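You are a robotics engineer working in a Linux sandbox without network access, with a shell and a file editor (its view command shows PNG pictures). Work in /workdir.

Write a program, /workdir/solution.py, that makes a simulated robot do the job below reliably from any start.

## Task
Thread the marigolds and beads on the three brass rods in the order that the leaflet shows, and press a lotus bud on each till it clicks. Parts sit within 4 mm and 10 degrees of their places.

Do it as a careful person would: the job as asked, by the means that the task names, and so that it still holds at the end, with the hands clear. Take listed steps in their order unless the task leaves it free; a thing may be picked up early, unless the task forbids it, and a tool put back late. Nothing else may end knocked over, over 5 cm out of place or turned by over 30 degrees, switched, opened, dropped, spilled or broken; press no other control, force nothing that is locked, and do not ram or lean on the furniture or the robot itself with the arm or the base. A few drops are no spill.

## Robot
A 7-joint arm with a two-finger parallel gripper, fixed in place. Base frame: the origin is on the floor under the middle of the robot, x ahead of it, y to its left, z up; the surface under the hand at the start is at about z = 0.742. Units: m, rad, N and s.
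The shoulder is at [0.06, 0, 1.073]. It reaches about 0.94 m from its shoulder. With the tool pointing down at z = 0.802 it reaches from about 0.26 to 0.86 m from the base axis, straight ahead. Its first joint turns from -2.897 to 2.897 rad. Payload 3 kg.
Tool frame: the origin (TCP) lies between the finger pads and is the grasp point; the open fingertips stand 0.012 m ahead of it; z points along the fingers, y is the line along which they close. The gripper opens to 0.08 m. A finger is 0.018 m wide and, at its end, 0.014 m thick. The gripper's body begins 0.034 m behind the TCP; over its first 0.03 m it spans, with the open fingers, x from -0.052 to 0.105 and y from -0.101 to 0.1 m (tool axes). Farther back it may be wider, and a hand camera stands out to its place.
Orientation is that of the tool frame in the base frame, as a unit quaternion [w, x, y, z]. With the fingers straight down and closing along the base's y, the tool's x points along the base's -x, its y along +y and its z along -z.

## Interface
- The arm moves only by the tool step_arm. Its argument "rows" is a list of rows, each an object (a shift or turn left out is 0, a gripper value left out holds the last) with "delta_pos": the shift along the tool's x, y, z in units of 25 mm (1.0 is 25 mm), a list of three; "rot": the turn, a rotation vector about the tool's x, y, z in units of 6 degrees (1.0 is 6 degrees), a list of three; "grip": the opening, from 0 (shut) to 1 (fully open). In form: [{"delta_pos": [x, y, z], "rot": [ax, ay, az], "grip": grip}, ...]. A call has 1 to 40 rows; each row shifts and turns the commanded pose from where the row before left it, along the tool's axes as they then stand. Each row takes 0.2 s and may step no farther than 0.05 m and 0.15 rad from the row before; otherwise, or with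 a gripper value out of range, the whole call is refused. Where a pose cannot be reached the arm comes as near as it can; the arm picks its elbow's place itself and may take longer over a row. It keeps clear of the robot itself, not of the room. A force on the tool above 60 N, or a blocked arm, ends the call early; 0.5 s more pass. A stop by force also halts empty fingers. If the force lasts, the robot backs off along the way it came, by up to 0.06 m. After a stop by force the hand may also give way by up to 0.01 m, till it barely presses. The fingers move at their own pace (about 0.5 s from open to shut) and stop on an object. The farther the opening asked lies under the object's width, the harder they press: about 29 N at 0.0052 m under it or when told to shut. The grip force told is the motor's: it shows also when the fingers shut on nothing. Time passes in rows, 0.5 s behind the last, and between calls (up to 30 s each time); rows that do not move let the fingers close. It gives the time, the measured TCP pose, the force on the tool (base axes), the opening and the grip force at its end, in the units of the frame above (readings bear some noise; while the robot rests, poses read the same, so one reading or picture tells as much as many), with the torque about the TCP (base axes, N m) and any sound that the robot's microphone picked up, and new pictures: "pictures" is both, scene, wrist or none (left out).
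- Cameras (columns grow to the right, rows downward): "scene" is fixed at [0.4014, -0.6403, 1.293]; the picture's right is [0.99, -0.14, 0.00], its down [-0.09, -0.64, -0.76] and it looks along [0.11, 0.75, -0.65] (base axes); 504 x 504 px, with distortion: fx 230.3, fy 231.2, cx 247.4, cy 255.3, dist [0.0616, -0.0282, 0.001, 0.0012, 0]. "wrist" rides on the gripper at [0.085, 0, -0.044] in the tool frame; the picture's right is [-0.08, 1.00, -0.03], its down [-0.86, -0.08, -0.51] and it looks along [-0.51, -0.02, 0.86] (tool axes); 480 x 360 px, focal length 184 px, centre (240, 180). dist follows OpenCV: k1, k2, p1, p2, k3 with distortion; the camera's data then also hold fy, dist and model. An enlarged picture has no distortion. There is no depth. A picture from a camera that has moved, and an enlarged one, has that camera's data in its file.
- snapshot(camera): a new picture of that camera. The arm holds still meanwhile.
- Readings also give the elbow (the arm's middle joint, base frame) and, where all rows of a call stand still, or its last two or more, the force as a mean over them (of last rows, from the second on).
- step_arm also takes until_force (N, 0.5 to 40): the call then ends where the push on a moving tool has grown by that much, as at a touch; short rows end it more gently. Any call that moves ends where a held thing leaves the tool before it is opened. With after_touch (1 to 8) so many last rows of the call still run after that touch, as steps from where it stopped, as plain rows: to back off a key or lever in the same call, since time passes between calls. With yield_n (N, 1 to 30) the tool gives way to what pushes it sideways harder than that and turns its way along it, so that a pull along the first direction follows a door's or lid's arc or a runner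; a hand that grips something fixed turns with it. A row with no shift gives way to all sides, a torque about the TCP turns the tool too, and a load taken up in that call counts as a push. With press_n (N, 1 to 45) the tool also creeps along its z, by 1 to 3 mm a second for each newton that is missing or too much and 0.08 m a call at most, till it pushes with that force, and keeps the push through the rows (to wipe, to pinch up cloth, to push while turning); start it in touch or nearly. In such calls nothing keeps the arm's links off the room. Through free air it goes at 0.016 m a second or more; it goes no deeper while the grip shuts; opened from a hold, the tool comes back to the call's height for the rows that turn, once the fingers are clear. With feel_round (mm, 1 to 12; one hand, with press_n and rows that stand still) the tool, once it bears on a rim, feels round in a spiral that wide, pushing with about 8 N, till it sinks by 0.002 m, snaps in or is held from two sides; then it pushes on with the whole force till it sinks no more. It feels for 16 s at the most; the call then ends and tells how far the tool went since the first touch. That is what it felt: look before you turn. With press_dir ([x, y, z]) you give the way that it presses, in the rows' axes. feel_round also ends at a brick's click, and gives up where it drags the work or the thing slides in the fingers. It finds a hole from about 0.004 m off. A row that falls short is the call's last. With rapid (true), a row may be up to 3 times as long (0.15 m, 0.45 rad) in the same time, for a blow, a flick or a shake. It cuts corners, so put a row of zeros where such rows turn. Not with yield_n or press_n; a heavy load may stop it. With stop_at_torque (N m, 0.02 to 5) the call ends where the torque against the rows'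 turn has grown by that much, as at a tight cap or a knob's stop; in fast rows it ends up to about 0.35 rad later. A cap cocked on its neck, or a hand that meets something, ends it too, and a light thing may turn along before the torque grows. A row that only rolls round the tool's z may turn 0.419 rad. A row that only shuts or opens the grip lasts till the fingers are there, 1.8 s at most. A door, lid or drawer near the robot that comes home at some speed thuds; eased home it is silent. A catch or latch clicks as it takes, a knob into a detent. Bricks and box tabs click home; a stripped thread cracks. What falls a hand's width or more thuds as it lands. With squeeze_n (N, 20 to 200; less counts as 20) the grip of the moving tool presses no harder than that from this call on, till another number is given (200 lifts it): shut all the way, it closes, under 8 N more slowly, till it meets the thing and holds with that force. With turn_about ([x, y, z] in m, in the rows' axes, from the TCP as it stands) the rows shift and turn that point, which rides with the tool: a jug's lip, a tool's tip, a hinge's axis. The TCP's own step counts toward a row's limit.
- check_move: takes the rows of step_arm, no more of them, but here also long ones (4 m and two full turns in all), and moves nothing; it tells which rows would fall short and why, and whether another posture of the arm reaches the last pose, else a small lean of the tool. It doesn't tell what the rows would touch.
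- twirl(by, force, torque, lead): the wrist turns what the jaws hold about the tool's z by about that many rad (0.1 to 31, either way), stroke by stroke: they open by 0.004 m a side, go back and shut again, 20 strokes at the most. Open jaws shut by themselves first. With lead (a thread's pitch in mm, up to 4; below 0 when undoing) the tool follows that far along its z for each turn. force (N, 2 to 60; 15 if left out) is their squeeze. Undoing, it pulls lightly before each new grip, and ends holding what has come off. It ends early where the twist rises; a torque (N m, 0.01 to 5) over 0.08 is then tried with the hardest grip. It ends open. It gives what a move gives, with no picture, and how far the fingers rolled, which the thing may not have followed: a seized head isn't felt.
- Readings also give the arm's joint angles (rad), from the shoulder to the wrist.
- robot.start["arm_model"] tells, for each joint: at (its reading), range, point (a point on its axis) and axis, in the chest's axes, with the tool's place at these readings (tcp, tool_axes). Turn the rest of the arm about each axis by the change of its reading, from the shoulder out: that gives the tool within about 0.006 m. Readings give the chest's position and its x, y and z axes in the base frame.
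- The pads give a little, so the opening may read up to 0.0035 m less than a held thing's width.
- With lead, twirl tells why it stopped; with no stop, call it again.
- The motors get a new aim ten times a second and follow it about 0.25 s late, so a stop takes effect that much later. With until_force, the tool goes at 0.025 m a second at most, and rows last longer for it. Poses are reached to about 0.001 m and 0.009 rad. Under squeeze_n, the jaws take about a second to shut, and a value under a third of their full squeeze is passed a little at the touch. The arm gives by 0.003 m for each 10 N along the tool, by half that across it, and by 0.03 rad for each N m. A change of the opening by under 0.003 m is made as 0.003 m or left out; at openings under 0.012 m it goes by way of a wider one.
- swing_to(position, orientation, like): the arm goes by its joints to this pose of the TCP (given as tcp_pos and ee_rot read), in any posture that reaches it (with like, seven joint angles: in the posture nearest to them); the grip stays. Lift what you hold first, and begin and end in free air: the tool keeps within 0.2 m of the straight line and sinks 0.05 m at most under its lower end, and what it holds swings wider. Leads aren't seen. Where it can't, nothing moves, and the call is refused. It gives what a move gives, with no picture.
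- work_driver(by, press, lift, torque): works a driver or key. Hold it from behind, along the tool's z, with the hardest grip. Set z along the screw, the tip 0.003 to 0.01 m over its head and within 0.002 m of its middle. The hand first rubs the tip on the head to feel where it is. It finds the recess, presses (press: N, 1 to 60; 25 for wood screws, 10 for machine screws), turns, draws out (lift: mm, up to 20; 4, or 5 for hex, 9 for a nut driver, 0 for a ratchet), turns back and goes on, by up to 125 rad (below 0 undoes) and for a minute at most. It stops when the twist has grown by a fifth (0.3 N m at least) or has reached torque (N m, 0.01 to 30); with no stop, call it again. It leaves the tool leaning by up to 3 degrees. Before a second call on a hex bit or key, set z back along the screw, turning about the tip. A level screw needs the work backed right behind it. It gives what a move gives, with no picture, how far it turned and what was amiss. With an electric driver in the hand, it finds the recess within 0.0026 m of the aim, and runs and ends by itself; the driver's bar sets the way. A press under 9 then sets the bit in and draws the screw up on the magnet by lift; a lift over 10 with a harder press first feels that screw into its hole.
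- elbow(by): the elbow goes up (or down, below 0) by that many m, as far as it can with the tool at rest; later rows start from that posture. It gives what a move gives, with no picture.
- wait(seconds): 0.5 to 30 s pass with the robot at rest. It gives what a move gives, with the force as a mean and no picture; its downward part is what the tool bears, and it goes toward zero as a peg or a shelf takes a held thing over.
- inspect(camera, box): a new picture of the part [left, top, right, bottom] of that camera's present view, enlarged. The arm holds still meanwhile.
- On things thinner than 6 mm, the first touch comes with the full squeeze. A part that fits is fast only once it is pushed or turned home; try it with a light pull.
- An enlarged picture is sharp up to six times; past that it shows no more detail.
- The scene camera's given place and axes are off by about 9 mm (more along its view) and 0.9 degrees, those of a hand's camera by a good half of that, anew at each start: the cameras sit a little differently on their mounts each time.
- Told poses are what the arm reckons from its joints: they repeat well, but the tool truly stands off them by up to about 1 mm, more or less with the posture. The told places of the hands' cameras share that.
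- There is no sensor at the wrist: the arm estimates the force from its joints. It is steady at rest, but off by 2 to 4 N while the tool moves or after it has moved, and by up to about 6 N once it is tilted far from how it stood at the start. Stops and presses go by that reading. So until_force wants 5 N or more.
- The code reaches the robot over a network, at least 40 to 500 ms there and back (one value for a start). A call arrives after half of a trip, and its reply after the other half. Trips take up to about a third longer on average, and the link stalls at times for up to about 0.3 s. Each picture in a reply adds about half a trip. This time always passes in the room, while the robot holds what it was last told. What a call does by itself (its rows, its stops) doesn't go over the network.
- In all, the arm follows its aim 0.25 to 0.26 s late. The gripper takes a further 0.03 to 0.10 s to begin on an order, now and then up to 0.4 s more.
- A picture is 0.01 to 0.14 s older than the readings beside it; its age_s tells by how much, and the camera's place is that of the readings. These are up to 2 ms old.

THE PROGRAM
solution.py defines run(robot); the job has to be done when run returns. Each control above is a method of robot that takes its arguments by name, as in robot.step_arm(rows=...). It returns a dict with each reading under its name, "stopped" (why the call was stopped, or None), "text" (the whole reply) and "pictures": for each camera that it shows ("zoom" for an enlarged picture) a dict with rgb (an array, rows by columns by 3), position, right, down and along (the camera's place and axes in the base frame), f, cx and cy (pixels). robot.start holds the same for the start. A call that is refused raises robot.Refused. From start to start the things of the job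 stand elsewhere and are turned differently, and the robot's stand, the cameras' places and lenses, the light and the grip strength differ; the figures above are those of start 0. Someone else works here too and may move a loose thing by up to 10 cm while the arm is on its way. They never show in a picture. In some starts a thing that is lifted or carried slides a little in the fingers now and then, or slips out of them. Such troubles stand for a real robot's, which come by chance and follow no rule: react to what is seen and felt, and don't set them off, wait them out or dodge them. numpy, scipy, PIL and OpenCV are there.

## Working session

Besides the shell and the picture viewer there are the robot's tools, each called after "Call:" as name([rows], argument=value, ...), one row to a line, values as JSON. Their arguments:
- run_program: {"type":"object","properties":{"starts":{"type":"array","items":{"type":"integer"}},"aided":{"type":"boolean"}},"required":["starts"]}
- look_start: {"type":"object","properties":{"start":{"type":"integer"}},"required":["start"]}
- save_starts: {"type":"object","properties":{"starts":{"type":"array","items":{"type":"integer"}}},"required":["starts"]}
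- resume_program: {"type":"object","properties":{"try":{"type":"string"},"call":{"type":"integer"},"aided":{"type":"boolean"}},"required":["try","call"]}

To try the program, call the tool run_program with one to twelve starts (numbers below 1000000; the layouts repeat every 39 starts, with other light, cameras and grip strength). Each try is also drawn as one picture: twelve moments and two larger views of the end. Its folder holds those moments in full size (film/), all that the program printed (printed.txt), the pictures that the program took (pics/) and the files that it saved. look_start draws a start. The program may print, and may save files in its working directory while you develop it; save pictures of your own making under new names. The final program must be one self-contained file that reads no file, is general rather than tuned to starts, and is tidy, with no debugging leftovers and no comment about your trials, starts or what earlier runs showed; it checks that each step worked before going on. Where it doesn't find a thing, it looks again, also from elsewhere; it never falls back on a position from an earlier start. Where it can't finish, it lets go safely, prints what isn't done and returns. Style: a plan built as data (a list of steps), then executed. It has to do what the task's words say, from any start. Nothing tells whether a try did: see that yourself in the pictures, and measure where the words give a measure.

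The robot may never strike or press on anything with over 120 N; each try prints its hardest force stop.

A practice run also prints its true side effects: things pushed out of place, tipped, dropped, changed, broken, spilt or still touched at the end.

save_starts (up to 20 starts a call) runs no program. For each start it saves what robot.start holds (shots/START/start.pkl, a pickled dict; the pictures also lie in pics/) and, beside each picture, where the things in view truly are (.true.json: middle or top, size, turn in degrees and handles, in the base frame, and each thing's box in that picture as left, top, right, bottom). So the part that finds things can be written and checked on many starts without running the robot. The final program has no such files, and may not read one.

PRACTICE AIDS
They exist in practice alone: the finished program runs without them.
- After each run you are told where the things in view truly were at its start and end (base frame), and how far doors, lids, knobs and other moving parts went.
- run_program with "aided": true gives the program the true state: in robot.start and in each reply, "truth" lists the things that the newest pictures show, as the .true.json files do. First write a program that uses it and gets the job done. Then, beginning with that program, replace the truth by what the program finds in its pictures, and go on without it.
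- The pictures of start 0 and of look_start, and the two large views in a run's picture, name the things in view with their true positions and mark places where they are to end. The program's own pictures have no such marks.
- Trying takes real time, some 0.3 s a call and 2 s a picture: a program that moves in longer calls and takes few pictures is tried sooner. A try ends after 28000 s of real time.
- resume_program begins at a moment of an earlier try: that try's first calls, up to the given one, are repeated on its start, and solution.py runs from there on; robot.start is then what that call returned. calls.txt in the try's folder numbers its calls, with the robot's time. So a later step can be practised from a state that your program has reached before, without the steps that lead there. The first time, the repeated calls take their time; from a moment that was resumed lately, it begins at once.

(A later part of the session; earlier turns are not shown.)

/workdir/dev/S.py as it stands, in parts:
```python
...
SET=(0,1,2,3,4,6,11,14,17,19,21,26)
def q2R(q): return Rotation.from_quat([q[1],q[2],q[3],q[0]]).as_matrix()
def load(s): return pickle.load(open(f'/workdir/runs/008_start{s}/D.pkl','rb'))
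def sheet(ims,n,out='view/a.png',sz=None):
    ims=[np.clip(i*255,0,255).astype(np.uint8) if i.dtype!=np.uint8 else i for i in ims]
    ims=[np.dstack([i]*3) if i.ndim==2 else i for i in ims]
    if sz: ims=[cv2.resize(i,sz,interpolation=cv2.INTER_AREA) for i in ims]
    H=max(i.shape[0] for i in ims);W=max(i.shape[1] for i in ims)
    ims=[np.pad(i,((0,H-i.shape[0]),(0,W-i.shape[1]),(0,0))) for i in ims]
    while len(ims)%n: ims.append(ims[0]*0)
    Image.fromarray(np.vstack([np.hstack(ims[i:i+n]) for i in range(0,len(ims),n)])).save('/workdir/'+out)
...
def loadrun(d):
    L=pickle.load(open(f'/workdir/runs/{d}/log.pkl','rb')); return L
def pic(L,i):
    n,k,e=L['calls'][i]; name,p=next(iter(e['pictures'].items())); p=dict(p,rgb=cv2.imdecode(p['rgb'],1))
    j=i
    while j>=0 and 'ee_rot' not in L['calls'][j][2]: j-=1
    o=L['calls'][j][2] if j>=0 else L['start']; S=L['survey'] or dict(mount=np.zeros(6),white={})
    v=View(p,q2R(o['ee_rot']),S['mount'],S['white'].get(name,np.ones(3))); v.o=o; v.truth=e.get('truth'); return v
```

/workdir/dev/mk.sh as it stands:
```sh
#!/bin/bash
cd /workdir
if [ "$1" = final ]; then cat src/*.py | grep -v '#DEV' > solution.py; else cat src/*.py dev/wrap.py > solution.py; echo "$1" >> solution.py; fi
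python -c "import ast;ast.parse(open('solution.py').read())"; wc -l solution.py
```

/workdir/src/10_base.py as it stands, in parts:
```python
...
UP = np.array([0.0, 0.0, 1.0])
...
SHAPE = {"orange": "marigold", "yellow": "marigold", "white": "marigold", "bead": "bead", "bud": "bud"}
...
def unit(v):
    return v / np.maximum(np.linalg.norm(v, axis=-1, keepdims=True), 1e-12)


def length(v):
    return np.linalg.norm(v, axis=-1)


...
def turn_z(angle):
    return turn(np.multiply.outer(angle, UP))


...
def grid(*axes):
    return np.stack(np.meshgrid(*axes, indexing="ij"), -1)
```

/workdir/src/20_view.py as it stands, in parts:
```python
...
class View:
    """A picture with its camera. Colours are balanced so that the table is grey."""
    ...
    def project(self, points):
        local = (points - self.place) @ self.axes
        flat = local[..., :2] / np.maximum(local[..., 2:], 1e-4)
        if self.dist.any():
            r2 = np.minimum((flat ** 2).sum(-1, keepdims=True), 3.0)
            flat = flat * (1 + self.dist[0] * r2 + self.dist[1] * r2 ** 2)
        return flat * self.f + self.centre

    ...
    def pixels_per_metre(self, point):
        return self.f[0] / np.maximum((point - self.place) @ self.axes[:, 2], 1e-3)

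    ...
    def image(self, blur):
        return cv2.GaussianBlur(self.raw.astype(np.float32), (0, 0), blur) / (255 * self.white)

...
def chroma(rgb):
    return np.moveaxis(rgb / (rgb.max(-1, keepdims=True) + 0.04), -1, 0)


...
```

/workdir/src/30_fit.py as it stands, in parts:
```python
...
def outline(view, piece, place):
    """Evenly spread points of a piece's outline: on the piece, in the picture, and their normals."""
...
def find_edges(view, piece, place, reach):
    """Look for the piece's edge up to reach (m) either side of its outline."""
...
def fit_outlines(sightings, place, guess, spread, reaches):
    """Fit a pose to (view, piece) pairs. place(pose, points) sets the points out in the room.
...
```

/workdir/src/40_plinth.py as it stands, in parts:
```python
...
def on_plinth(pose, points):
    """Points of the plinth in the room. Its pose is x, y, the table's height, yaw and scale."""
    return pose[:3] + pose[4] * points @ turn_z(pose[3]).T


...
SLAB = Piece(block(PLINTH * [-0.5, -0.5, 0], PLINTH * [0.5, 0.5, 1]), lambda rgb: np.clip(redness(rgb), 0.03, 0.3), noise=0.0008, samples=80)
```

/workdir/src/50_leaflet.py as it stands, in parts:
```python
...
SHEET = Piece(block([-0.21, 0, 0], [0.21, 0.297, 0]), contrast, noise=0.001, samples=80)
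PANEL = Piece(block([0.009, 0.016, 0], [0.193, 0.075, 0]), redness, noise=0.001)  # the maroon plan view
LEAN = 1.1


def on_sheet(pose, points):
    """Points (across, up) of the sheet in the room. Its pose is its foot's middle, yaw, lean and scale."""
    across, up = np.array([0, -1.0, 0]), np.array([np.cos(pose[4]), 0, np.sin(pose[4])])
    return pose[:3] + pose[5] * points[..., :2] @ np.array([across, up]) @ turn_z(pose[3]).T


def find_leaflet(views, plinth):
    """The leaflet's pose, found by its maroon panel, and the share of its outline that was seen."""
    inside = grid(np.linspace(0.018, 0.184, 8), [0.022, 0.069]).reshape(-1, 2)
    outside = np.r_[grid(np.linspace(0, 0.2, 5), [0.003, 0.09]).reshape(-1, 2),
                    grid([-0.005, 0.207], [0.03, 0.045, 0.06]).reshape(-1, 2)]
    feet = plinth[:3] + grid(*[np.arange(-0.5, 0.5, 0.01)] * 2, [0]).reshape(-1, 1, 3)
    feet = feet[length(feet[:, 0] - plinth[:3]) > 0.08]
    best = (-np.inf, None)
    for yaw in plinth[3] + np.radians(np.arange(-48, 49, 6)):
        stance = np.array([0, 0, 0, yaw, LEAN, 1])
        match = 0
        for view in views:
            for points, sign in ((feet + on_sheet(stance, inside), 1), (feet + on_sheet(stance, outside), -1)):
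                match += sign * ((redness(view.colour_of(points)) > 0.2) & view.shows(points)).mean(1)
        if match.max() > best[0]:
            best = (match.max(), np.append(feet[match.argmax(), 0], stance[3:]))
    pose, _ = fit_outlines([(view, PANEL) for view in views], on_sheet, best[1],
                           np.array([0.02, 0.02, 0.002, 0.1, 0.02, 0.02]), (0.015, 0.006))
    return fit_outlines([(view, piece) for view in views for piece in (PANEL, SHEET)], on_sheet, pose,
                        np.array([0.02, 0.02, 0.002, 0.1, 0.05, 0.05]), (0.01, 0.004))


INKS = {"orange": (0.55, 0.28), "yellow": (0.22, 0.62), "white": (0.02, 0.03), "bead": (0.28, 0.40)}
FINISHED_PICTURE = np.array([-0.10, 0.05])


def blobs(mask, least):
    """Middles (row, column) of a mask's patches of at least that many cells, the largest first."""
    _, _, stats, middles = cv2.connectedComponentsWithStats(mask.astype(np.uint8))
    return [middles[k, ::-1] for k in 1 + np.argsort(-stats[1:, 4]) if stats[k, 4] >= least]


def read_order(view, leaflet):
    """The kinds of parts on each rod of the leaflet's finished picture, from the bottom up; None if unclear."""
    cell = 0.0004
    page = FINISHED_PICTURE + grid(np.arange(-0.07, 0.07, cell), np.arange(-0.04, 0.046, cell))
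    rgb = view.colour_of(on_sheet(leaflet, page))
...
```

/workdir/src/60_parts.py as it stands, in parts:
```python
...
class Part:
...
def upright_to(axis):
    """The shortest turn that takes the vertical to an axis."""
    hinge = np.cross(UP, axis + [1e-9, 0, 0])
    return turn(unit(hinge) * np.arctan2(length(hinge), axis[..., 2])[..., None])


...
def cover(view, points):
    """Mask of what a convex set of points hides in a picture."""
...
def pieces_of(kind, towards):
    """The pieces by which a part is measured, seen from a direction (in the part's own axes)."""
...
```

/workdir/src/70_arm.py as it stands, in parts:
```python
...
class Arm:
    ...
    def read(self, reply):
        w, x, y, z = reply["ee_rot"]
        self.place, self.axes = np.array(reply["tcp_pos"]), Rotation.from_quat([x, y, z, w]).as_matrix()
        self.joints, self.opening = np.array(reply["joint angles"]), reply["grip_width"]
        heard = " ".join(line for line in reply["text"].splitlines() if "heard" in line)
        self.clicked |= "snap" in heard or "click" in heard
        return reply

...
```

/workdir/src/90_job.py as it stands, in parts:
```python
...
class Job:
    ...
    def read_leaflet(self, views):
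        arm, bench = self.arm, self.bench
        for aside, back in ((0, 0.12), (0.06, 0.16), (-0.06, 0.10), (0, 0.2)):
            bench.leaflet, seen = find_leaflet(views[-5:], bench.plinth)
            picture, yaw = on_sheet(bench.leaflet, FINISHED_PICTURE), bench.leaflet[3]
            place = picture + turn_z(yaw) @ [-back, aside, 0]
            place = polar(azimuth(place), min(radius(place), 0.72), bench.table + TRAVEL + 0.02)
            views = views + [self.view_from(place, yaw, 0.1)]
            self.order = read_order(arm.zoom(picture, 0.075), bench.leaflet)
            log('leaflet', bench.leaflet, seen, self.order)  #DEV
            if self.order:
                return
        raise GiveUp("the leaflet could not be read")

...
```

View /workdir/view/a.png

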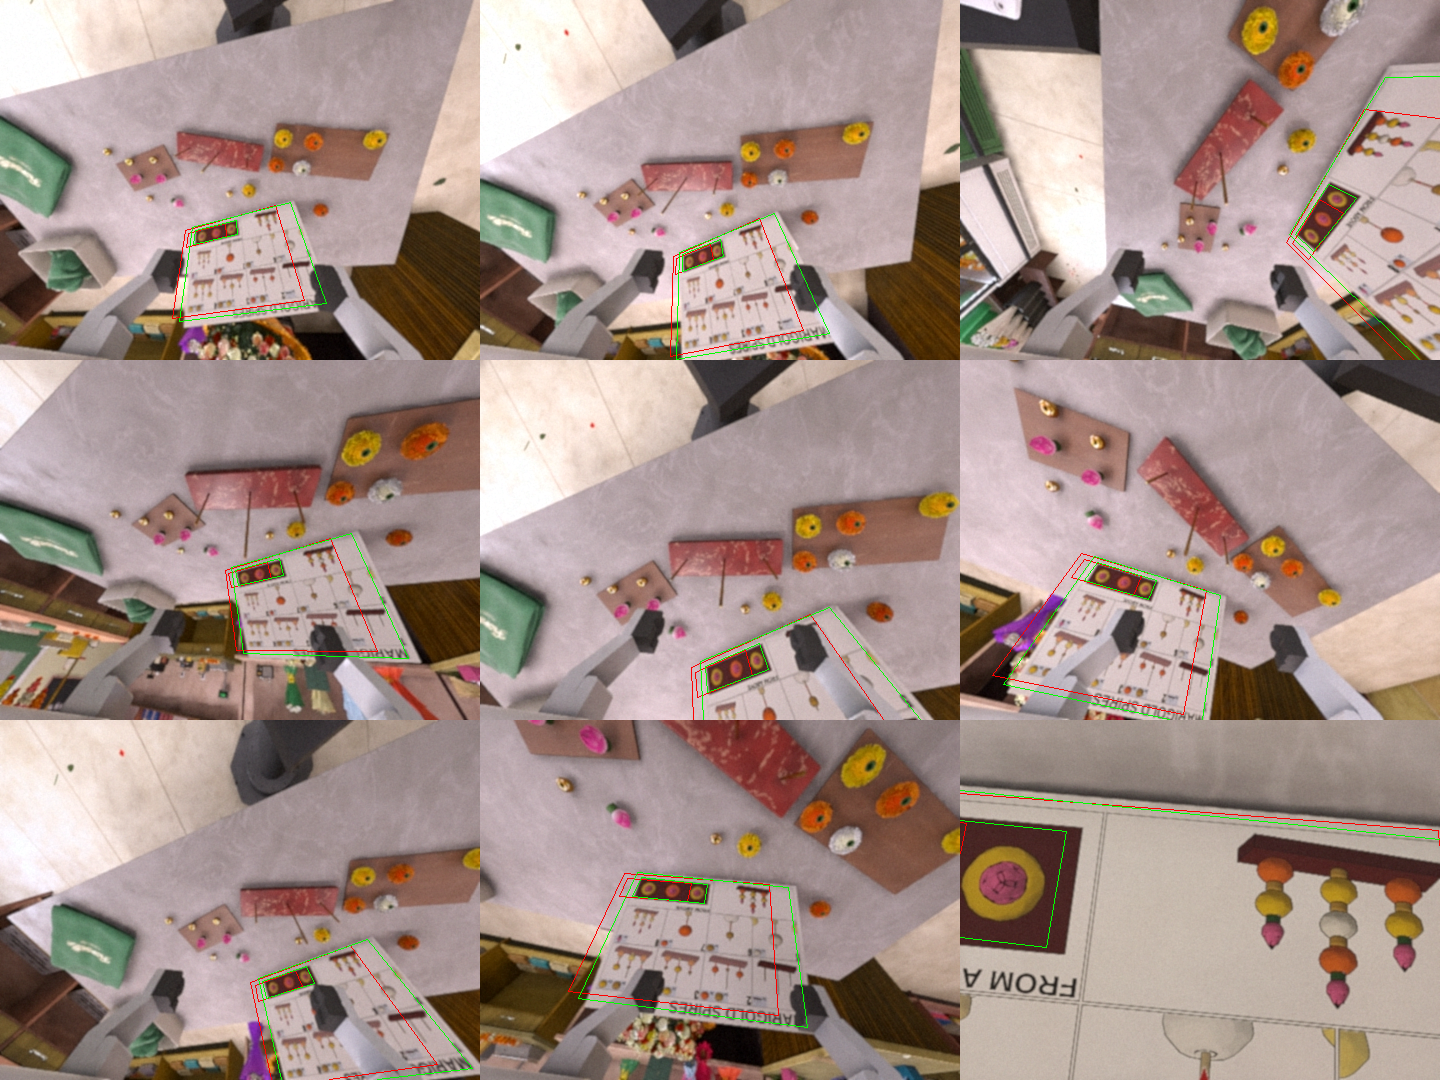

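```bash
cd /workdir && python - <<'E'
import re
s=open('src/50_leaflet.py').read()
a=s.index('def find_leaflet'); b=s.index('INKS =')
s=s[:a]+'''def find_leaflet(views, plinth):
    """The leaflet's pose, found by its maroon panel, and how well that panel matches (0 to 1)."""
    middle, half = PANEL.points.mean(0)[:2], np.ptp(PANEL.points, axis=0)[:2] / 2
    probes = grid(np.linspace(-1.12, 1.12, 12), np.linspace(-1.35, 1.35, 6)).reshape(-1, 2)
    inside = abs(probes).max(1) < 1
    weights = np.where(inside, 1 / inside.sum(), -1 / (~inside).sum())
    inked = []
    for view in views:
        r, g, b = chroma(view.image(0.7))
        slab = cover(view, on_plinth(plinth, SLAB.points * [1.2, 1.06, 1]))
        maroon = (r - g > 0.25) & (r - g > 3 * abs(g - b)) & ~slab
        inked.append(np.pad(maroon | ((r - b > 0.3) & ndimage.binary_dilation(maroon, iterations=8)), 1))

    def best_of(centres, yaws):
        best = (-np.inf, None, None)
        for yaw in yaws:
            points = centres.reshape(-1, 1, 3) + on_sheet(np.array([0, 0, 0, yaw, LEAN, 1]), probes * half)
            match = 0
            for view, ink in zip(views, inked):
                columns, rows = np.moveaxis(np.clip(view.project(points) + 1, 0, view.size + 1).astype(int), -1, 0)
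                match += ink[rows, columns] @ weights / len(views)
            if match.max() > best[0]:
                best = (match.max(), centres.reshape(-1, 3)[match.argmax()], yaw)
        return best

    centre = plinth[:3] + UP * middle[1] * np.sin(LEAN)
    _, centre, yaw = best_of(centre + grid(*[np.arange(-0.54, 0.55, 0.012)] * 2, [0]), plinth[3] + np.arange(-1.05, 1.1, 0.15))
    match, centre, yaw = best_of(centre + grid(*[np.arange(-0.021, 0.022, 0.003)] * 2, [0]), yaw + np.arange(-0.15, 0.16, 0.025))
    pose = np.append(centre, [yaw, LEAN, 1])
    pose[:3] -= on_sheet(pose, middle) - centre
    pose, seen = fit_outlines([(view, piece) for view in views for piece in (PANEL, SHEET)], on_sheet, pose,
                        np.array([0.01, 0.01, 0.002, 0.05, 0.05, 0.05]), (0.008, 0.004))
    return pose, match, seen


'''+s[b:]
open('src/50_leaflet.py','w').write(s)
E
sed -n 1,30p dev/t9.py; python - <<'E'
import pickle
c=pickle.load(open('/workdir/dev/cal.pkl','rb')); print(type(c), list(c)[:3], c[0])
c=pickle.load(open('/workdir/dev/leaf.pkl','rb')); print(c)
D=pickle.load(open('/workdir/runs/008_start0/D.pkl','rb')); print(type(D), len(D), [ (d[0] if isinstance(d,(list,tuple)) else d) for d in D][:40])
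E
```

```text
from S import *
C=pickle.load(open('dev/cal.pkl','rb'));ims=[];L={}
for s in SET:
    T,D=load(s); w,m,pose=C[s]
    V=[(tag,View(c,q2R(o['ee_rot']),m,w),i) for tag,o,c,i in D]
    t=time.time()
    lf,q=find_leaflet([v for t,v,i in V if t=='cal'],pose); L[s]=lf
    print(s,((lf[:3]-pose[:3])@turn_z(pose[3])).round(3),np.degrees(lf[3]-pose[3]).round(),lf[4:],round(q,2),round(pose[4],3),round(time.time()-t,1))
    v=[v for t,v,i in V if t in('leaf','final')][-1]
    ims.append(v.colour_of(on_sheet(lf,grid(np.arange(-.19,-.01,.0005),np.arange(.11,-.01,-.0005)))).transpose(1,0,2))
sheet(ims,4); pickle.dump(L,open('dev/leaf.pkl','wb'))
<class 'dict'> [0, 1, 2] (array([1.06513541, 1.00384007, 0.93102452]), array([ 0.00467402, -0.00314251, -0.00428029, -0.00183602,  0.00472194,
        0.00408444]), array([ 0.55108622, -0.13394152,  0.74280386, -0.35394021,  1.06782644]))
{0: array([ 0.73348173, -0.19253667,  0.7444277 , -0.06630913,  1.10539178,
        0.99507578]), 1: array([0.81167258, 0.34453802, 0.73806885, 0.5095589 , 1.10405174,
       0.98807147]), 2: array([0.61636632, 0.57168323, 0.75135193, 1.13851384, 1.07035396,
       1.00192346]), 3: array([0.74819113, 0.00620932, 0.75014947, 0.01118791, 1.10116604,
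       0.99000643]), 4: array([0.80122402, 0.43103225, 0.7313433 , 0.96080723, 1.11459908,
       0.98293065]), 6: array([ 0.73879315, -0.2712326 ,  0.74703784, -0.24601184,  1.11422257,
        0.97983078]), 11: array([ 0.50570256, -0.56982354,  0.739968  , -1.10832884,  1.0825949 ,
        0.99793513]), 14: array([0.78270236, 0.46740547, 0.7490149 , 0.75794573, 1.08458341,
       0.98883519]), 17: array([0.6596008 , 0.51161683, 0.73586662, 0.7247901 , 1.11036001,
       0.98583308]), 19: array([0.90090311, 0.15084687, 0.73161771, 0.42799273, 1.11464212,
       0.98405437]), 21: array([0.84493203, 0.18275415, 0.73849499, 0.14332912, 1.14687315,
       0.9791759 ]), 26: array([0.51106172, 0.70244558, 0.73378295, 0.99003622, 1.11000966,
       0.99910537])}
<class 'tuple'> 2 [{'name': 'spire plinth', 'centre': [0.552, -0.134, 0.845], 'size': [0.278, 0.09, 0.204], 'yaw': -110.0, 'tilt': 0, 'foot_top_z': [0.742, 0.947]}, ('start', {'stopped': None, 'text': 'clock: 0.0\ntcp_pos: [0.4389, 0.2052, 1.0798]\nee_rot: [0.0, 0.0, 1.0, 0.0]\nwrist_force: [0.0, 0.0, 0.0]\ntorque: [0.0, 0.0, 0.0]\ngrip_width: 0.08\ngrip_force: 0.0\njoint angles: [0.468, -0.358, 0.026, 2.428, 0.01, 1.073, 0.489]\nelbow: [0.0291, -0.0128, 1.3982]\nchest position: [0.0, 0.0, 1.0727]\nchest axes: [[1.0, 0.0, 0.0], [0.0, 1.0, 0.0], [0.0, 0.0, 1.0]]', 'clock': 0.0, 'tcp_pos': [0.4389, 0.2052, 1.0798], 'ee_rot': [0.0, 0.0, 1.0, 0.0], 'wrist_force': [0.0, 0.0, 0.0], 'torque': [0.0, 0.0, 0.0], 'grip_width': 0.08, 'grip_force': 0.0, 'joint angles': [0.468, -0.358, 0.026, 2.428, 0.01, 1.073, 0.489], 'elbow': [0.0291, -0.0128, 1.3982], 'chest position': [0.0, 0.0, 1.0727], 'chest axes': [[1.0, 0.0, 0.0], [0.0, 1.0, 0.0], [0.0, 0.0, 1.0]], 'truth': [{'name': 'spire plinth', 'centre': [0.552, -0.134, 0.845], 'size':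 [0.278, 0.09, 0.204], 'yaw': -110.0, 'tilt': 0, 'foot_top_z': [0.742, 0.947]}, {'name': 'silk marigold', 'centre': [0.557, 0.258, 0.77], 'size': [0.053, 0.051, 0.039], 'yaw': -10.0, 'tilt': 0, 'foot_top_z': [0.751, 0.79]}, {'name': 'gilt bead', 'centre': [0.615, -0.237, 0.751], 'size': [0.025, 0.025, 0.017], 'yaw': -135.0, 'tilt': 0, 'foot_top_z': [0.743, 0.76]}, {'name': 'silk marigold', 'centre': [0.685, 0.371, 0.762], 'size': [0.053, 0.051, 0.039], 'yaw': 23.0, 'tilt': 0, 'foot_top_z': [0.743, 0.781]}, {'name': 'gilt bead', 'centre': [0.702, -0.438, 0.751], 'size': [0.025, 0.025, 0.017], 'yaw': -59.0, 'tilt': 0, 'foot_top_z': [0.743, 0.76]}, {'name': 'silk marigold', 'centre': [0.635, 0.136, 0.77], 'size': [0.053, 0.051, 0.039], 'yaw': -136.0, 'tilt': 0, 'foot_top_z': [0.751, 0.79]}, {'name': 'gilt bead', 'centre': [0.509, -0.446, 0.759], 'size': [0.025, 0.025, 0.017], 'yaw': 91.0, 'tilt': 0, 'foot_top_z': [0.751, 0.768]}, {'name': 'silk marigold', 'centre': [0.553, 0.151, 0.77], 'size': [0.053, 0.051, 0.039], 'yaw': -40.0, 'tilt': 0, 'foot_top_z': [0.751, 0.79]}, {'name': 'gilt bead', 'centre': [0.489, -0.365, 0.759], 'size': [0.025, 0.025, 0.017], 'yaw': -27.0, 'tilt': 0, 'foot_top_z': [0.751, 0.768]}, {'name': 'silk marigold', 'centre': [0.335, 0.003, 0.762], 'size': [0.053, 0.051, 0.039], 'yaw': -8.0, 'tilt': 0, 'foot_top_z': [0.743, 0.781]}, {'name': 'silk marigold', 'centre': [0.608, 0.062, 0.77], 'size': [0.053, 0.051, 0.039], 'yaw': -166.0, 'tilt': 0, 'foot_top_z': [0.751, 0.79]}, {'name': 'gilt bead', 'centre': [0.472, -0.33, 0.759], 'size': [0.025, 0.025, 0.017], 'yaw': -164.0, 'tilt': 0, 'foot_top_z': [0.751, 0.768]}, {'name': 'silk marigold', 'centre': [0.537, 0.085, 0.77], 'size': [0.053, 0.051, 0.039], 'yaw': -109.0, 'tilt': 0, 'foot_top_z': [0.751, 0.79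]}, {'name': 'lotus bud', 'centre': [0.56, -0.381, 0.778], 'size': [0.031, 0.031, 0.053], 'yaw': -83.0, 'tilt': 0, 'foot_top_z': [0.751, 0.804]}, {'name': 'lotus bud', 'centre': [0.545, -0.46, 0.778], 'size': [0.031, 0.031, 0.053], 'yaw': -46.0, 'tilt': 0, 'foot_top_z': [0.751, 0.804]}, {'name': 'lotus bud', 'centre': [0.625, -0.432, 0.758], 'size': [0.031, 0.031, 0.053], 'yaw': 47.0, 'tilt': 90, 'foot_top_z': [0.742, 0.774]}], 'pictures': {'scene': {'position': array([ 0.4014, -0.6403,  1.293 ]), 'right': array([ 0.9895, -0.1444,  0.    ]), 'down': array([-0.0934, -0.64  , -0.7627]), 'along': array([ 0.1101,  0.7547, -0.6467]), 'f': 230.3, 'cx': 247.4, 'cy': 255.3, 'fy': 231.2, 'dist': array([ 0.0616, -0.0282,  0.001 ,  0.0012,  0.    ]), 'model': 'radial', 'age_s': 0.106, 'rgb': array([[[ 50,  48,  40],
        [ 50,  49,  39],
        [ 52,  49,  42],
        ...,
        [ 91,  77,  71],
        [ 90,  77,  69],
        [ 85,  72,  64]],

       [[ 50,  48,  41],
        [ 52,  51,  43],
        [ 53,  50,  43],
        ...,
        [ 93,  78,  71],
        [ 95,  80,  74],
        [ 93,  79,  73]],

       [[ 52,  50,  41],
        [ 55,  51,  44],
        [ 54,  49,  42],
        ...,
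        [102,  84,  77],
        [ 99,  81,  76],
        [ 96,  80,  75]],

       ...,

       [[149, 132,  95],
        [154, 137,  99],
        [153, 136, 101],
        ...,
        [148, 136, 124],
        [152, 140, 126],
        [150, 139, 123]],

       [[151, 131,  96],
        [151, 132,  96],
        [151, 135, 100],
        ...,
        [149, 137, 124],
        [152, 140, 125],
        [152, 140, 124]],

       [[146, 128,  92],
        [147, 128,  91],
        [148, 132,  96],
        ...,
        [145, 132, 119],
        [152, 140, 126],
        [152, 140, 126]]], shape=(504, 504, 3), dtype=uint8)}, 'wrist': {'position': array([0.3532, 0.2059, 1.1248]), 'right': array([0.0809, 0.9964, 0.0258]), 'down': array([ 0.8594, -0.0829,  0.5045]), 'along': array([ 0.5049, -0.0185, -0.8631]), 'f': 183.5, 'cx': 240.0, 'cy': 180.0, 'age_s': 0.028, 'rgb': array([[[158, 147, 120],
        [150, 140, 113],
        [150, 139, 113],
        ...,
        [166, 155, 121],
        [166, 153, 119],
        [169, 155, 123]],

       [[153, 142, 116],
        [153, 142, 115],
        [150, 140, 113],
        ...,
        [169, 157, 123],
        [167, 154, 121],
        [167, 152, 119]],

       [[150, 141, 115],
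        [151, 142, 115],
        [153, 143, 115],
        ...,
        [167, 154, 121],
        [165, 151, 117],
        [165, 150, 116]],

       ...,

       [[177, 174, 163],
        [178, 176, 165],
        [179, 176, 165],
        ...,
        [135, 131, 122],
        [135, 133, 123],
        [137, 135, 125]],

       [[179, 174, 165],
        [179, 176, 165],
        [179, 176, 166],
        ...,
        [136, 132, 124],
        [134, 131, 123],
        [135, 133, 123]],

       [[182, 175, 167],
        [180, 175, 165],
        [180, 176, 165],
        ...,
        [137, 133, 124],
        [136, 131, 122],
        [136, 133, 123]]], shape=(360, 480, 3), dtype=uint8)}}, 'arm_model': {'at': [0.46862, -0.35867, 0.02618, 2.42723, 0.01065, 1.0732, 0.48799], 'range': [[-2.86234, 2.86234], [-1.72788, 1.72788], [-2.86234, 2.86234], [0.10472, 3.03687], [-2.86234, 2.86234], [-0.57596, 3.12414], [-3.64774, 2.07694]], 'point': [[0.06, 0.0, 0.0], [0.06, 0.0, 0.0], [-0.039, -0.0501, 0.2959], [0.029, -0.0133, 0.3248], [0.3613, 0.1642, 0.2139], [0.3613, 0.1642, 0.2139], [0.439, 0.2054, 0.1069]], 'axis': [[0.0, 0.0, 1.0], [-0.4516, 0.8922, 0.0], [-0.3131, -0.1585, 0.9364], [-0.4733, 0.8808, -0.0092], [0.776, 0.412, -0.4776], [-0.4689, 0.8833, 0.0002], [-0.0003, 0.0, -1.0]], 'slides': [False, False, False, False, False, False, False], 'tcp': [0.439, 0.2054, 0.0069], 'tool_axes': [[-1.0, 0.0001, 0.0003], [0.0001, 1.0, 0.0], [-0.0003, 0.0, -1.0]]}}, {'position': array([0.3532, 0.2059, 1.1248]), 'right': array([0.0809, 0.9964, 0.0258]), 'down': array([ 0.8594, -0.0829,  0.5045]), 'along': array([ 0.5049, -0.0185, -0.8631]), 'f': 183.5, 'cx': 240.0, 'cy': 180.0, 'age_s': 0.028, 'rgb': array([[[158, 147, 120],
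        [150, 140, 113],
        [150, 139, 113],
        ...,
        [166, 155, 121],
        [166, 153, 119],
        [169, 155, 123]],

       [[153, 142, 116],
        [153, 142, 115],
        [150, 140, 113],
        ...,
        [169, 157, 123],
        [167, 154, 121],
        [167, 152, 119]],

       [[150, 141, 115],
        [151, 142, 115],
        [153, 143, 115],
        ...,
        [167, 154, 121],
        [165, 151, 117],
        [165, 150, 116]],

       ...,

       [[177, 174, 163],
        [178, 176, 165],
        [179, 176, 165],
        ...,
        [135, 131, 122],
        [135, 133, 123],
        [137, 135, 125]],

       [[179, 174, 165],
        [179, 176, 165],
        [179, 176, 166],
        ...,
        [136, 132, 124],
        [134, 131, 123],
        [135, 133, 123]],

       [[182, 175, 167],
        [180, 175, 165],
        [180, 176, 165],
        ...,
        [137, 133, 124],
        [136, 131, 122],
        [136, 133, 123]]], shape=(360, 480, 3), dtype=uint8)}, None)]
```

```bash
cd /workdir && cat > dev/u2.py <<'E'
from S import *
C=pickle.load(open('dev/cal.pkl','rb'));ims=[]
def sets():
    for s in SET:
        T,D=load(s); w,m,pose=C[s]
        yield s,[View(c,q2R(o['ee_rot']),m,w) for tag,o,c,i in D if tag=='cal'],pose
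    for d,ref in(('010_start7','010_start7'),('011_start7','010_start7'),('010_start8','010_start8')):
        L=loadrun(d); L['survey']=loadrun(ref)['survey']
        yield d,[pic(L,i) for i,(n,k,e) in enumerate(L['calls'][:28]) if n=='snapshot' and k['camera']=='wrist'][1:],L['survey']['plinth']
for s,V,pose in sets():
    t=time.time()
    lf,match,q=find_leaflet(V,pose)
    print(s,((lf[:3]-pose[:3])@turn_z(pose[3])).round(3),np.degrees(lf[3]-pose[3]).round(),lf[4:],round(match,2),round(q,2),round(pose[4],3),round(time.time()-t,1))
    v=V[0];im=v.raw.copy()
    for P in(SHEET,PANEL): cv2.polylines(im,[cv2.convexHull(v.project(on_sheet(lf,P.points)).astype(np.int32))],True,(0,255,0))
    c=v.project(on_sheet(lf,np.array([0,.1]))).astype(int); x=np.clip(c[0]-120,0,240);y=np.clip(c[1]-90,0,180)
    ims.append(cv2.resize(im[y:y+180,x:x+240],(320,240)))
sheet(ims,4)
E
python dev/u2.py
```

```text
0 [ 0.193  0.009 -0.   ] 16.0 [1.1081 1.003 ] 0.87 0.65 1.068 1.7
1 [ 0.149 -0.089  0.001] -19.0 [1.1259 0.9919] 0.97 0.51 0.988 1.7
2 [ 0.224 -0.053  0.001] 9.0 [1.0824 1.0087] 0.96 0.63 0.996 1.6
3 [0.226 0.043 0.   ] 5.0 [1.1264 0.9932] 0.89 0.53 1.049 1.6
4 [ 0.255 -0.027 -0.001] 16.0 [1.1036 1.011 ] 0.7 0.35 1.067 1.6
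6 [ 0.224  0.036 -0.   ] 2.0 [1.1473 0.9873] 0.86 0.52 1.079 1.6
11 [ 0.201 -0.042  0.001] -30.0 [1.1067 0.9993] 1.0 0.55 0.953 1.7
14 [ 0.204  0.083 -0.   ] 19.0 [1.1015 1.0028] 1.0 0.51 1.002 1.6
17 [0.222 0.052 0.   ] 5.0 [1.1353 0.9962] 1.0 0.51 0.988 1.6
19 [ 0.215 -0.086 -0.002] -11.0 [1.1052 1.0096] 0.94 0.47 0.926 1.7
21 [ 0.261 -0.023  0.   ] -21.0 [1.139  0.9893] 0.92 0.4 0.965 1.6
26 [0.244 0.024 0.001] -1.0 [1.1225 0.9936] 0.93 0.51 0.946 1.5
010_start7 [ 0.244  0.101 -0.001] 30.0 [1.1091 1.0076] 0.85 0.4 1.054 2.4
011_start7 [0.243 0.099 0.   ] 30.0 [1.1425 0.9921] 0.85 0.35 1.054 2.3
010_start8 [0.229 0.012 0.001] 4.0 [1.0841 1.0017] 1.0 0.7 1.035 2.4
```

View /workdir/view/a.png

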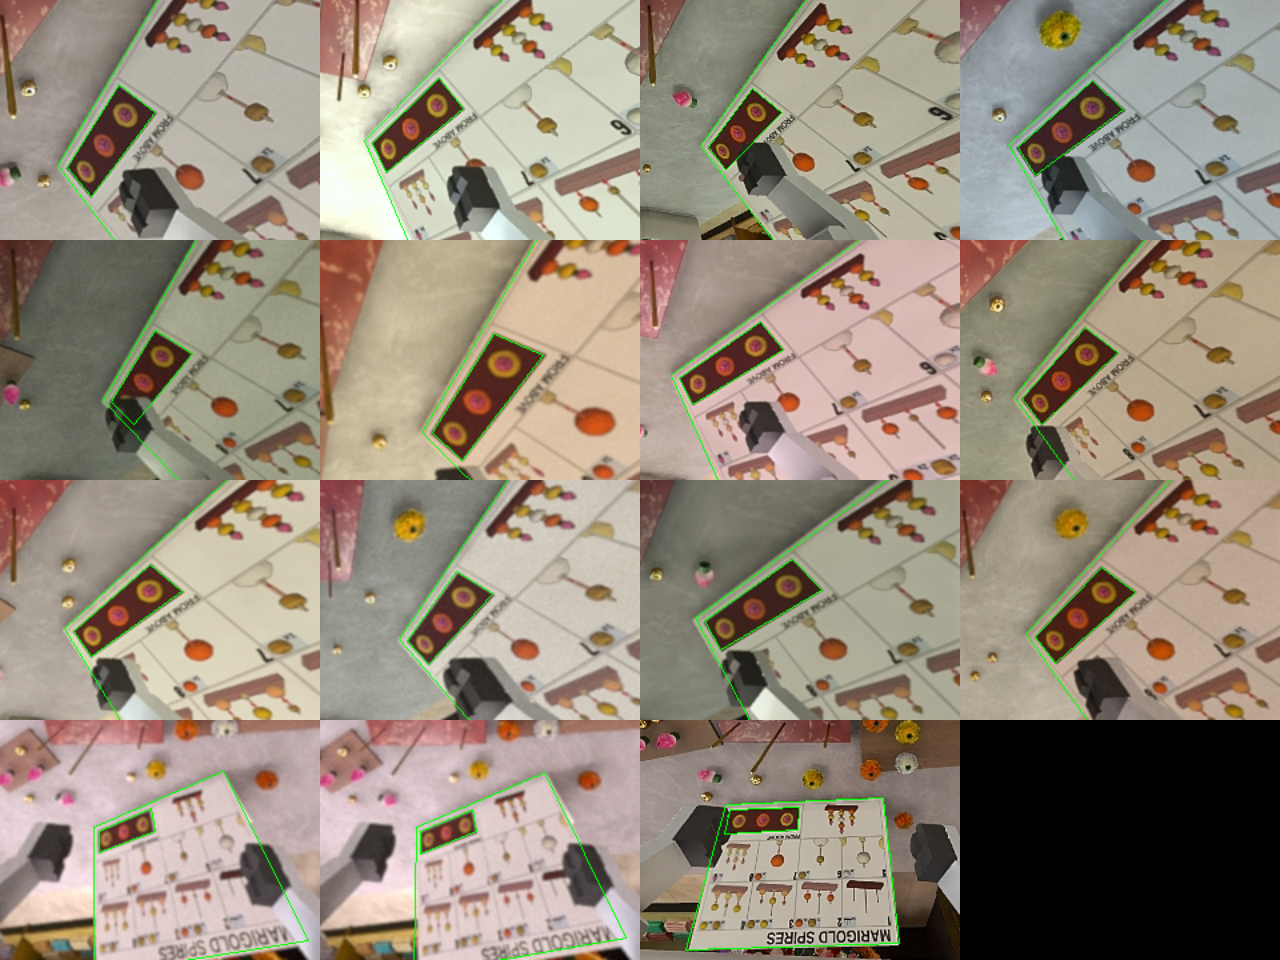

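```bash
cd /workdir && python - <<'E'
s=open('src/50_leaflet.py').read()
s=s.replace('''    pose, seen = fit_outlines([(view, piece) for view in views for piece in (PANEL, SHEET)], on_sheet, pose,
                        np.array([0.01, 0.01, 0.002, 0.05, 0.05, 0.05]), (0.008, 0.004))
    return pose, match, seen
''','''    pose, _ = fit_outlines([(view, piece) for view in views for piece in (PANEL, SHEET)], on_sheet, pose,
                           np.array([0.01, 0.01, 0.002, 0.05, 0.01, 0.005]), (0.008, 0.004))
    return pose, match
''').replace("LEAN = 1.1\n","LEAN = 1.11\n")
open('src/50_leaflet.py','w').write(s)
s=open('src/90_job.py').read()
s=s.replace("find_leaflet(views[-5:], bench.plinth)","find_leaflet(views, bench.plinth)")
open('src/90_job.py','w').write(s)
E
dev/mk.sh
```

```text
1400 solution.py
```

Call:
run_program(starts=[7], aided=true)

```text
start 7: the program ran to its end; ended at 143 s after 117 calls; force stops 0; side effects: none; picture: runs/012_start7/film.png
truly, at the start (base frame, m): spire plinth middle [0.443, -0.302, 0.842], turned -122.0 degrees; silk marigold middle [0.522, -0.027, 0.768], turned -25.0 degrees; gilt bead middle [0.5, -0.634, 0.749], turned 20.0 degrees; silk marigold middle [0.582, 0.13, 0.768], turned 48.0 degrees; gilt bead middle [0.291, -0.662, 0.749], turned 4.0 degrees; silk marigold middle [0.479, -0.104, 0.768], turned 44.0 degrees; gilt bead middle [0.352, -0.603, 0.757], turned 76.0 degrees; silk marigold middle [0.589, -0.079, 0.768], turned -36.0 degrees; gilt bead middle [0.379, -0.519, 0.757], turned 76.0 degrees; silk marigold middle [0.768, -0.056, 0.76], turned 127.0 degrees; silk marigold middle [0.548, -0.149, 0.768], turned -50.0 degrees; gilt bead middle [0.595, -0.337, 0.749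], turned 129.0 degrees; silk marigold middle [0.605, -0.264, 0.76], turned 50.0 degrees; lotus bud middle [0.444, -0.525, 0.775], turned 49.0 degrees; lotus bud middle [0.411, -0.609, 0.775], turned 29.0 degrees; lotus bud middle [0.556, -0.536, 0.756], turned -145.0 degrees
truly, at the end (base frame, m): spire plinth middle [0.443, -0.302, 0.842], turned -122.0 degrees; silk marigold middle [0.522, -0.027, 0.768], turned -25.0 degrees; gilt bead middle [0.5, -0.634, 0.749], turned 20.0 degrees; silk marigold middle [0.582, 0.13, 0.768], turned 48.0 degrees; gilt bead middle [0.291, -0.662, 0.749], turned 4.0 degrees; silk marigold middle [0.479, -0.104, 0.768], turned 44.0 degrees; gilt bead middle [0.352, -0.603, 0.757], turned 76.0 degrees; silk marigold middle [0.589, -0.079, 0.768], turned -36.0 degrees; gilt bead middle [0.379, -0.519, 0.757], turned 76.0 degrees; silk marigold middle [0.768, -0.056, 0.76], turned 127.0 degrees; silk marigold middle [0.548, -0.149, 0.768], turned -50.0 degrees; gilt bead middle [0.595, -0.337, 0.749], turned 129.0 degrees; silk marigold middle [0.605, -0.264, 0.76], turned 50.0 degrees; lotus bud middle [0.444, -0.525, 0.775], turned 49.0 degrees; lotus bud middle [0.411, -0.609, 0.775], turned 29.0 degrees; lotus bud middle [0.556, -0.536, 0.756], turned -145.0 degrees
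Stopped: no orange part could be picked up. Not done: [('thread', 'orange', 0), ('thread', 'bead', 1), ('thread', 'orange', 2), ('thread', 'bead', 0), ('thread', 'yellow', 1), ('thread', 'bead', 2), ('thread', 'yellow', 0), ('thread', 'bead', 1), ('thread', 'yellow', 2), ('thread', 'white', 1), ('thread', 'bead', 1), ('thread', 'orange', 1), ('cap', 0), ('cap', 2), ('cap', 1)]
```

```bash
cd /workdir; cat runs/012_start7/log.txt | cut -c1-190
```

```text
28 17s plinth [0.4424, -0.3029, 0.7408, -0.5529, 1.0567] [0.1, -2.8, 4.1, -11.1, 1.1, 6.8] [0.1849, 0.1953, 0.4599, 0.4942, 0.8496, 0.3796, 0.5854, 0.0687, 0.08, 0.4767, 0.0239, 0.1402]
31 23s leaflet [0.6982, -0.3453, 0.741, -0.0361, 1.1132, 1.0003] 0.85 [['orange', 'bead', 'yellow'], ['bead', 'yellow', 'bead', 'white', 'bead', 'orange'], ['orange', 'bead', 'yellow']]
47 36s survey {} 16
47 36s STEP ('make_room',)
47 36s later [0.3, 6.3, 0.4, 0.4, 1.1, 0.8, 2.2, 1.4, 0.9, 4.4, 0.8, 0.3, 0.4, 0.2, 0.3, 0.6]
47 36s STEP ('thread', 'orange', 0)
49 41s measure orange 1 0.42 [0.7684, -0.0573, 0.7632] [0.0071, 0.0292, 0.9995] ERR [0.4, -1.3, 3.2] tilt 0
49 41s grasp 1.5 [-70.0, 10.0] 0.711
53 47s measure orange 2 0.41 [0.769, -0.0585, 0.7584] [0.0198, -0.0109, 0.9997] ERR [1.0, -2.5, -1.6] tilt 0
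56 54s measure orange 1 0.34 [0.5213, -0.0257, 0.7615] [-0.0017, 0.0085, 1.0] ERR [-0.7, 1.3, -6.5] tilt 0
56 54s grasp 5.7 [110.0, 0.0] 0.462
60 59s measure orange 2 0.35 [0.5227, -0.0287, 0.7692] [-0.0145, 0.0219, 0.9997] ERR [0.7, -1.7, 1.2] tilt 0
63 63s measure orange 1 0.49 [0.5479, -0.1481, 0.7602] [-0.0058, 0.0, 1.0] ERR [-0.1, 0.9, -7.8] tilt 0
63 63s grasp 7.8 [40.0, -0.0] 0.51
67 69s measure orange 2 0.11 [0.5483, -0.1489, 0.7633] [-0.0041, -0.0287, 0.9996] ERR [0.3, 0.1, -4.7] tilt 0
70 75s measure orange 1 0.36 [0.7687, -0.0578, 0.7624] [0.0002, 0.0124, 0.9999] ERR [0.7, -1.8, 2.4] tilt 0
70 75s grasp 1.5 [-70.0, 10.0] 0.711
74 80s measure orange 2 0.39 [0.7687, -0.0584, 0.7584] [0.0157, -0.0009, 0.9999] ERR [0.7, -2.4, -1.6] tilt 0
77 87s measure orange 1 0.35 [0.5216, -0.0256, 0.7606] [-0.0035, 0.0061, 1.0] ERR [-0.4, 1.4, -7.4] tilt 0
77 87s grasp 6.5 [110.0, -10.0] 0.462
81 92s measure orange 2 0.32 [0.5229, -0.0291, 0.7702] [-0.0173, 0.0191, 0.9997] ERR [0.9, -2.1, 2.2] tilt 0
84 96s measure orange 1 0.34 [0.5475, -0.1493, 0.762] [-0.0045, 0.0008, 1.0] ERR [-0.5, -0.3, -6.0] tilt 0
84 96s grasp 5.9 [110.0, 0.0] 0.51
88 101s measure orange 2 0.29 [0.5483, -0.1519, 0.769] [0.0156, 0.0373, 0.9992] ERR [0.3, -2.9, 1.0] tilt 0
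91 105s measure orange 1 0.28 [0.5211, -0.0256, 0.7617] [-0.0052, 0.0031, 1.0] ERR [-0.9, 1.4, -6.3] tilt 0
91 105s grasp 5.4 [110.0, 0.0] 0.462
95 109s measure orange 2 0.33 [0.5227, -0.029, 0.7691] [-0.0125, 0.0265, 0.9996] ERR [0.7, -2.0, 1.1] tilt 0
98 117s measure orange 1 0.35 [0.7686, -0.0581, 0.7617] [0.0007, 0.0053, 1.0] ERR [0.6, -2.1, 1.7] tilt 0
98 117s grasp 1.5 [-70.0, 10.0] 0.711
102 121s measure orange 2 0.41 [0.7685, -0.0585, 0.7584] [0.018, -0.0052, 0.9998] ERR [0.5, -2.5, -1.6] tilt 0
105 127s measure orange 1 0.4 [0.5501, -0.1496, 0.7613] [0.0075, 0.0078, 0.9999] ERR [2.1, -0.6, -6.7] tilt 0
105 127s grasp 6.7 [40.0, -0.0] 0.512
109 132s measure orange 2 0.38 [0.5483, -0.1497, 0.7679] [0.0061, 0.0015, 1.0] ERR [0.3, -0.7, -0.1] tilt 0
112 136s measure orange 1 0.4 [0.5213, -0.0251, 0.7612] [0.0002, 0.0075, 1.0] ERR [-0.7, 1.9, -6.8] tilt 0
112 136s grasp 6.1 [110.0, 0.0] 0.462
116 141s measure orange 2 0.32 [0.5221, -0.0263, 0.7672] [0.0001, -0.0055, 1.0] ERR [0.1, 0.7, -0.8] tilt 0
```

```bash
cd /workdir && cat >> dev/S.py <<'E'
def draw(v,part,scale,c=(0,255,255),im=None,reach=None):
    im=v.raw.copy() if im is None else im
    axes=upright_to(part.axis); place=lambda p:part.centre+scale*p@axes.T
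    for piece in pieces_of(part.kind,unit(v.place-part.centre)@axes):
        _,px,_=outline(v,piece,place)
        for p in px: cv2.circle(im,tuple((p*8-4).astype(int)),10,c,-1,cv2.LINE_AA,3)
        if reach:
            e=find_edges(v,piece,place,reach)
            if e is not None:
                for p,w in zip(e[1],e[3]):
                    if w>0: cv2.circle(im,tuple((p*8-4).astype(int)),10,(0,0,255),-1,cv2.LINE_AA,3)
    return im
def truthpart(v,near,kind):
    t=min([t for t in v.truth if SHAPE[kind] in t['name']],key=lambda t:length(np.subtract(t['centre'],near)))
    return Part(kind,np.array(t['centre']),UP),t
def truescale(L): return L['start']['truth'][0]['size'][0]/.26
E
cat > dev/u3.py <<'E'
from S import *
L=loadrun('012_start7'); s=L['survey']['plinth'][4]
ims=[]
for i,near in((49,[.768,-.056,.76]),(53,[.768,-.056,.76]),(56,[.522,-.027,.768]),(60,[.522,-.027,.768]),(67,[.548,-.149,.768]),(88,[.548,-.149,.768])):
    v=pic(L,i-1); p,t=truthpart(v,near,'orange'); print(v.raw.shape,v.pixels_per_metre(p.centre))
    im=draw(v,p,s,reach=.002)
    c=v.project(p.centre).astype(int); h=int(.04*v.pixels_per_metre(p.centre))
    im=np.pad(im,((h,h),(h,h),(0,0)))[c[1]:c[1]+2*h,c[0]:c[0]+2*h]
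    ims.append(cv2.resize(im,(480,480)))
sheet(ims,3)
print([ (k,c.round(3)) for k,c,a in L['survey']['loose']])
E
python dev/u3.py
```

```text
(360, 480, 3) 1274.3161018799228
(360, 480, 3) 4186.348898890274
(360, 480, 3) 1295.2184086415725
(360, 480, 3) 4454.571730859124
(360, 480, 3) 4490.345127055215
(360, 480, 3) 4416.518566323894
[('yellow', array([0.583, 0.129, 0.764])), ('bead', array([0.914, 0.237, 0.753])), ('orange', array([ 0.521, -0.029,  0.764])), ('white', array([ 0.59 , -0.081,  0.764])), ('orange', array([ 0.765, -0.059,  0.764])), ('yellow', array([ 0.478, -0.105,  0.764])), ('orange', array([ 0.548, -0.15 ,  0.764])), ('yellow', array([ 0.601, -0.266,  0.764])), ('bead', array([ 0.592, -0.338,  0.753])), ('bud', array([ 0.559, -0.535,  0.756])), ('bead', array([ 0.379, -0.52 ,  0.753])), ('bud', array([ 0.408, -0.608,  0.776])), ('bud', array([ 0.44 , -0.524,  0.776])), ('bead', array([ 0.29 , -0.661,  0.753])), ('bead', array([ 0.35 , -0.606,  0.753])), ('bead', array([ 0.495, -0.631,  0.753]))]
```

View /workdir/view/a.png

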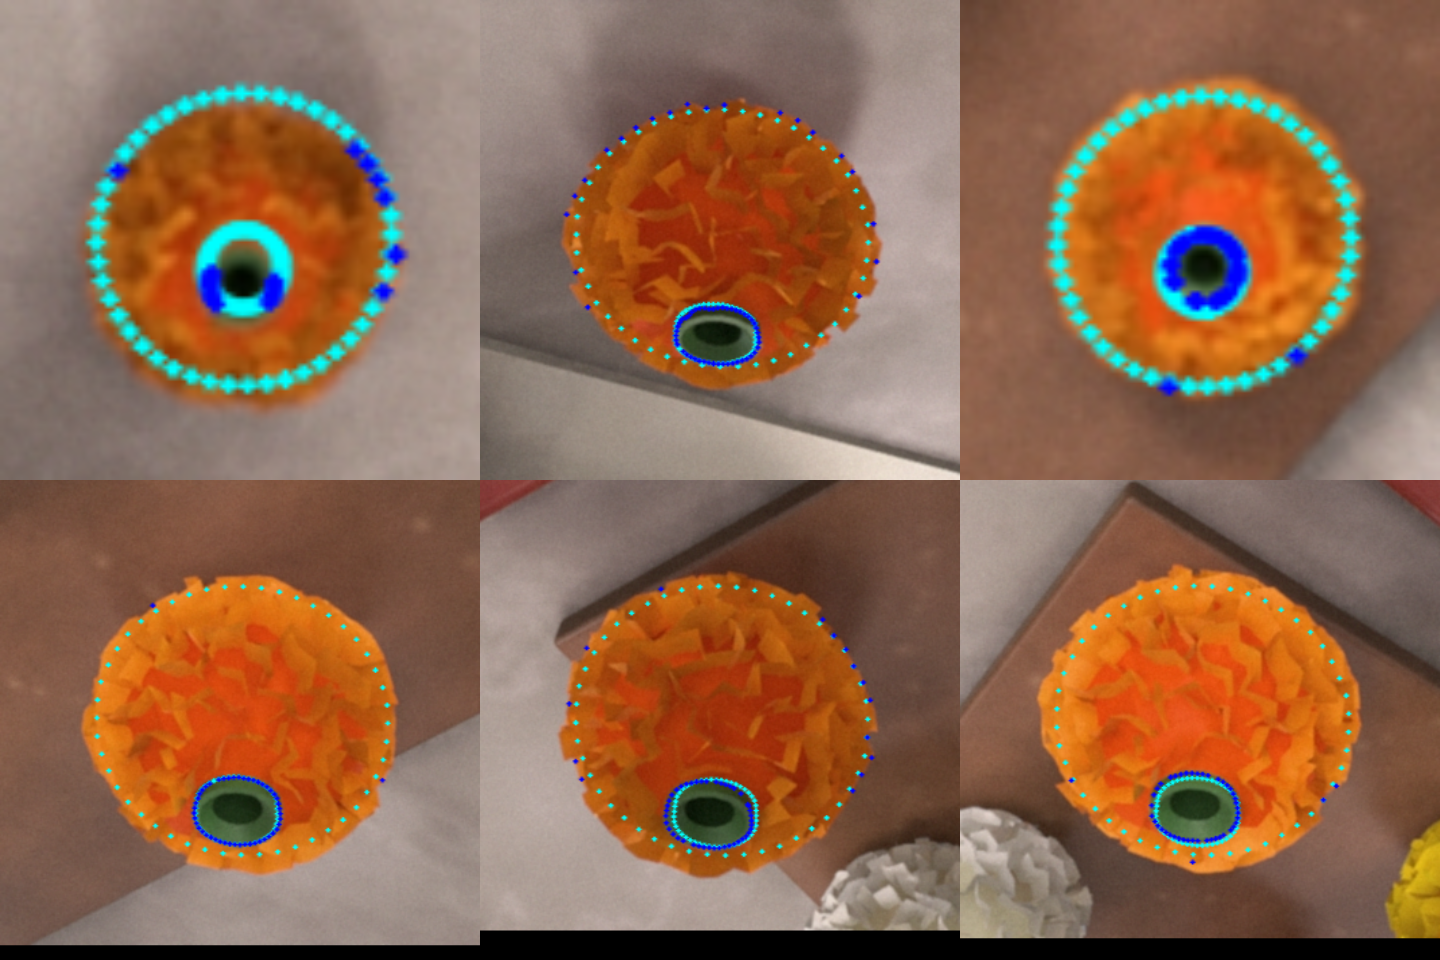

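```bash
cd /workdir && cat > dev/u4.py <<'E'
from S import *
D=pickle.load(open('runs/009_start0/D.pkl','rb'))
print(type(D),len(D)); 
for d in D[:60]: print([ (np.round(x,3).tolist() if isinstance(x,np.ndarray) else (x if not isinstance(x,dict) else (np.round(x['tcp_pos'],3).tolist() if 'tcp_pos' in x else 'pic'))) for x in d])
sheet([d[2]['rgb'] for d in D],6,sz=(240,180))
E
python dev/u4.py | cut -c1-150
```

```text
<class 'list'> 17
[[0.335, 0.003, 0.762], [0.334, 0.003, 0.832], 'pic']
[[0.335, 0.003, 0.762], [0.335, 0.003, 0.822], 'pic']
[[0.335, 0.003, 0.762], [0.335, 0.003, 0.832], 'pic']
[[0.335, 0.003, 0.762], [0.335, 0.003, 0.822], 'pic']
[[0.335, 0.003, 0.762], [0.337, 0.003, 0.823], 'pic']
[[0.472, -0.33, 0.759], [0.489, -0.321, 0.805], 'pic']
[[0.472, -0.33, 0.759], [0.472, -0.33, 0.827], 'pic']
[[0.472, -0.33, 0.759], [0.472, -0.33, 0.848], 'pic']
[[0.472, -0.33, 0.759], [0.472, -0.33, 0.848], 'pic']
[[0.56, -0.381, 0.778], [0.561, -0.381, 0.865], 'pic']
[[0.56, -0.381, 0.778], [0.561, -0.381, 0.846], 'pic']
[[0.56, -0.381, 0.778], [0.562, -0.38, 0.855], 'pic']
[[0.56, -0.381, 0.778], [0.562, -0.38, 0.855], 'pic']
[[0.625, -0.432, 0.758], [0.628, -0.431, 0.855], 'pic']
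[[0.625, -0.432, 0.758], [0.631, -0.435, 0.836], 'pic']
[[0.625, -0.432, 0.758], [0.63, -0.435, 0.84], 'pic']
[[0.625, -0.432, 0.758], [0.631, -0.436, 0.841], 'pic']
```

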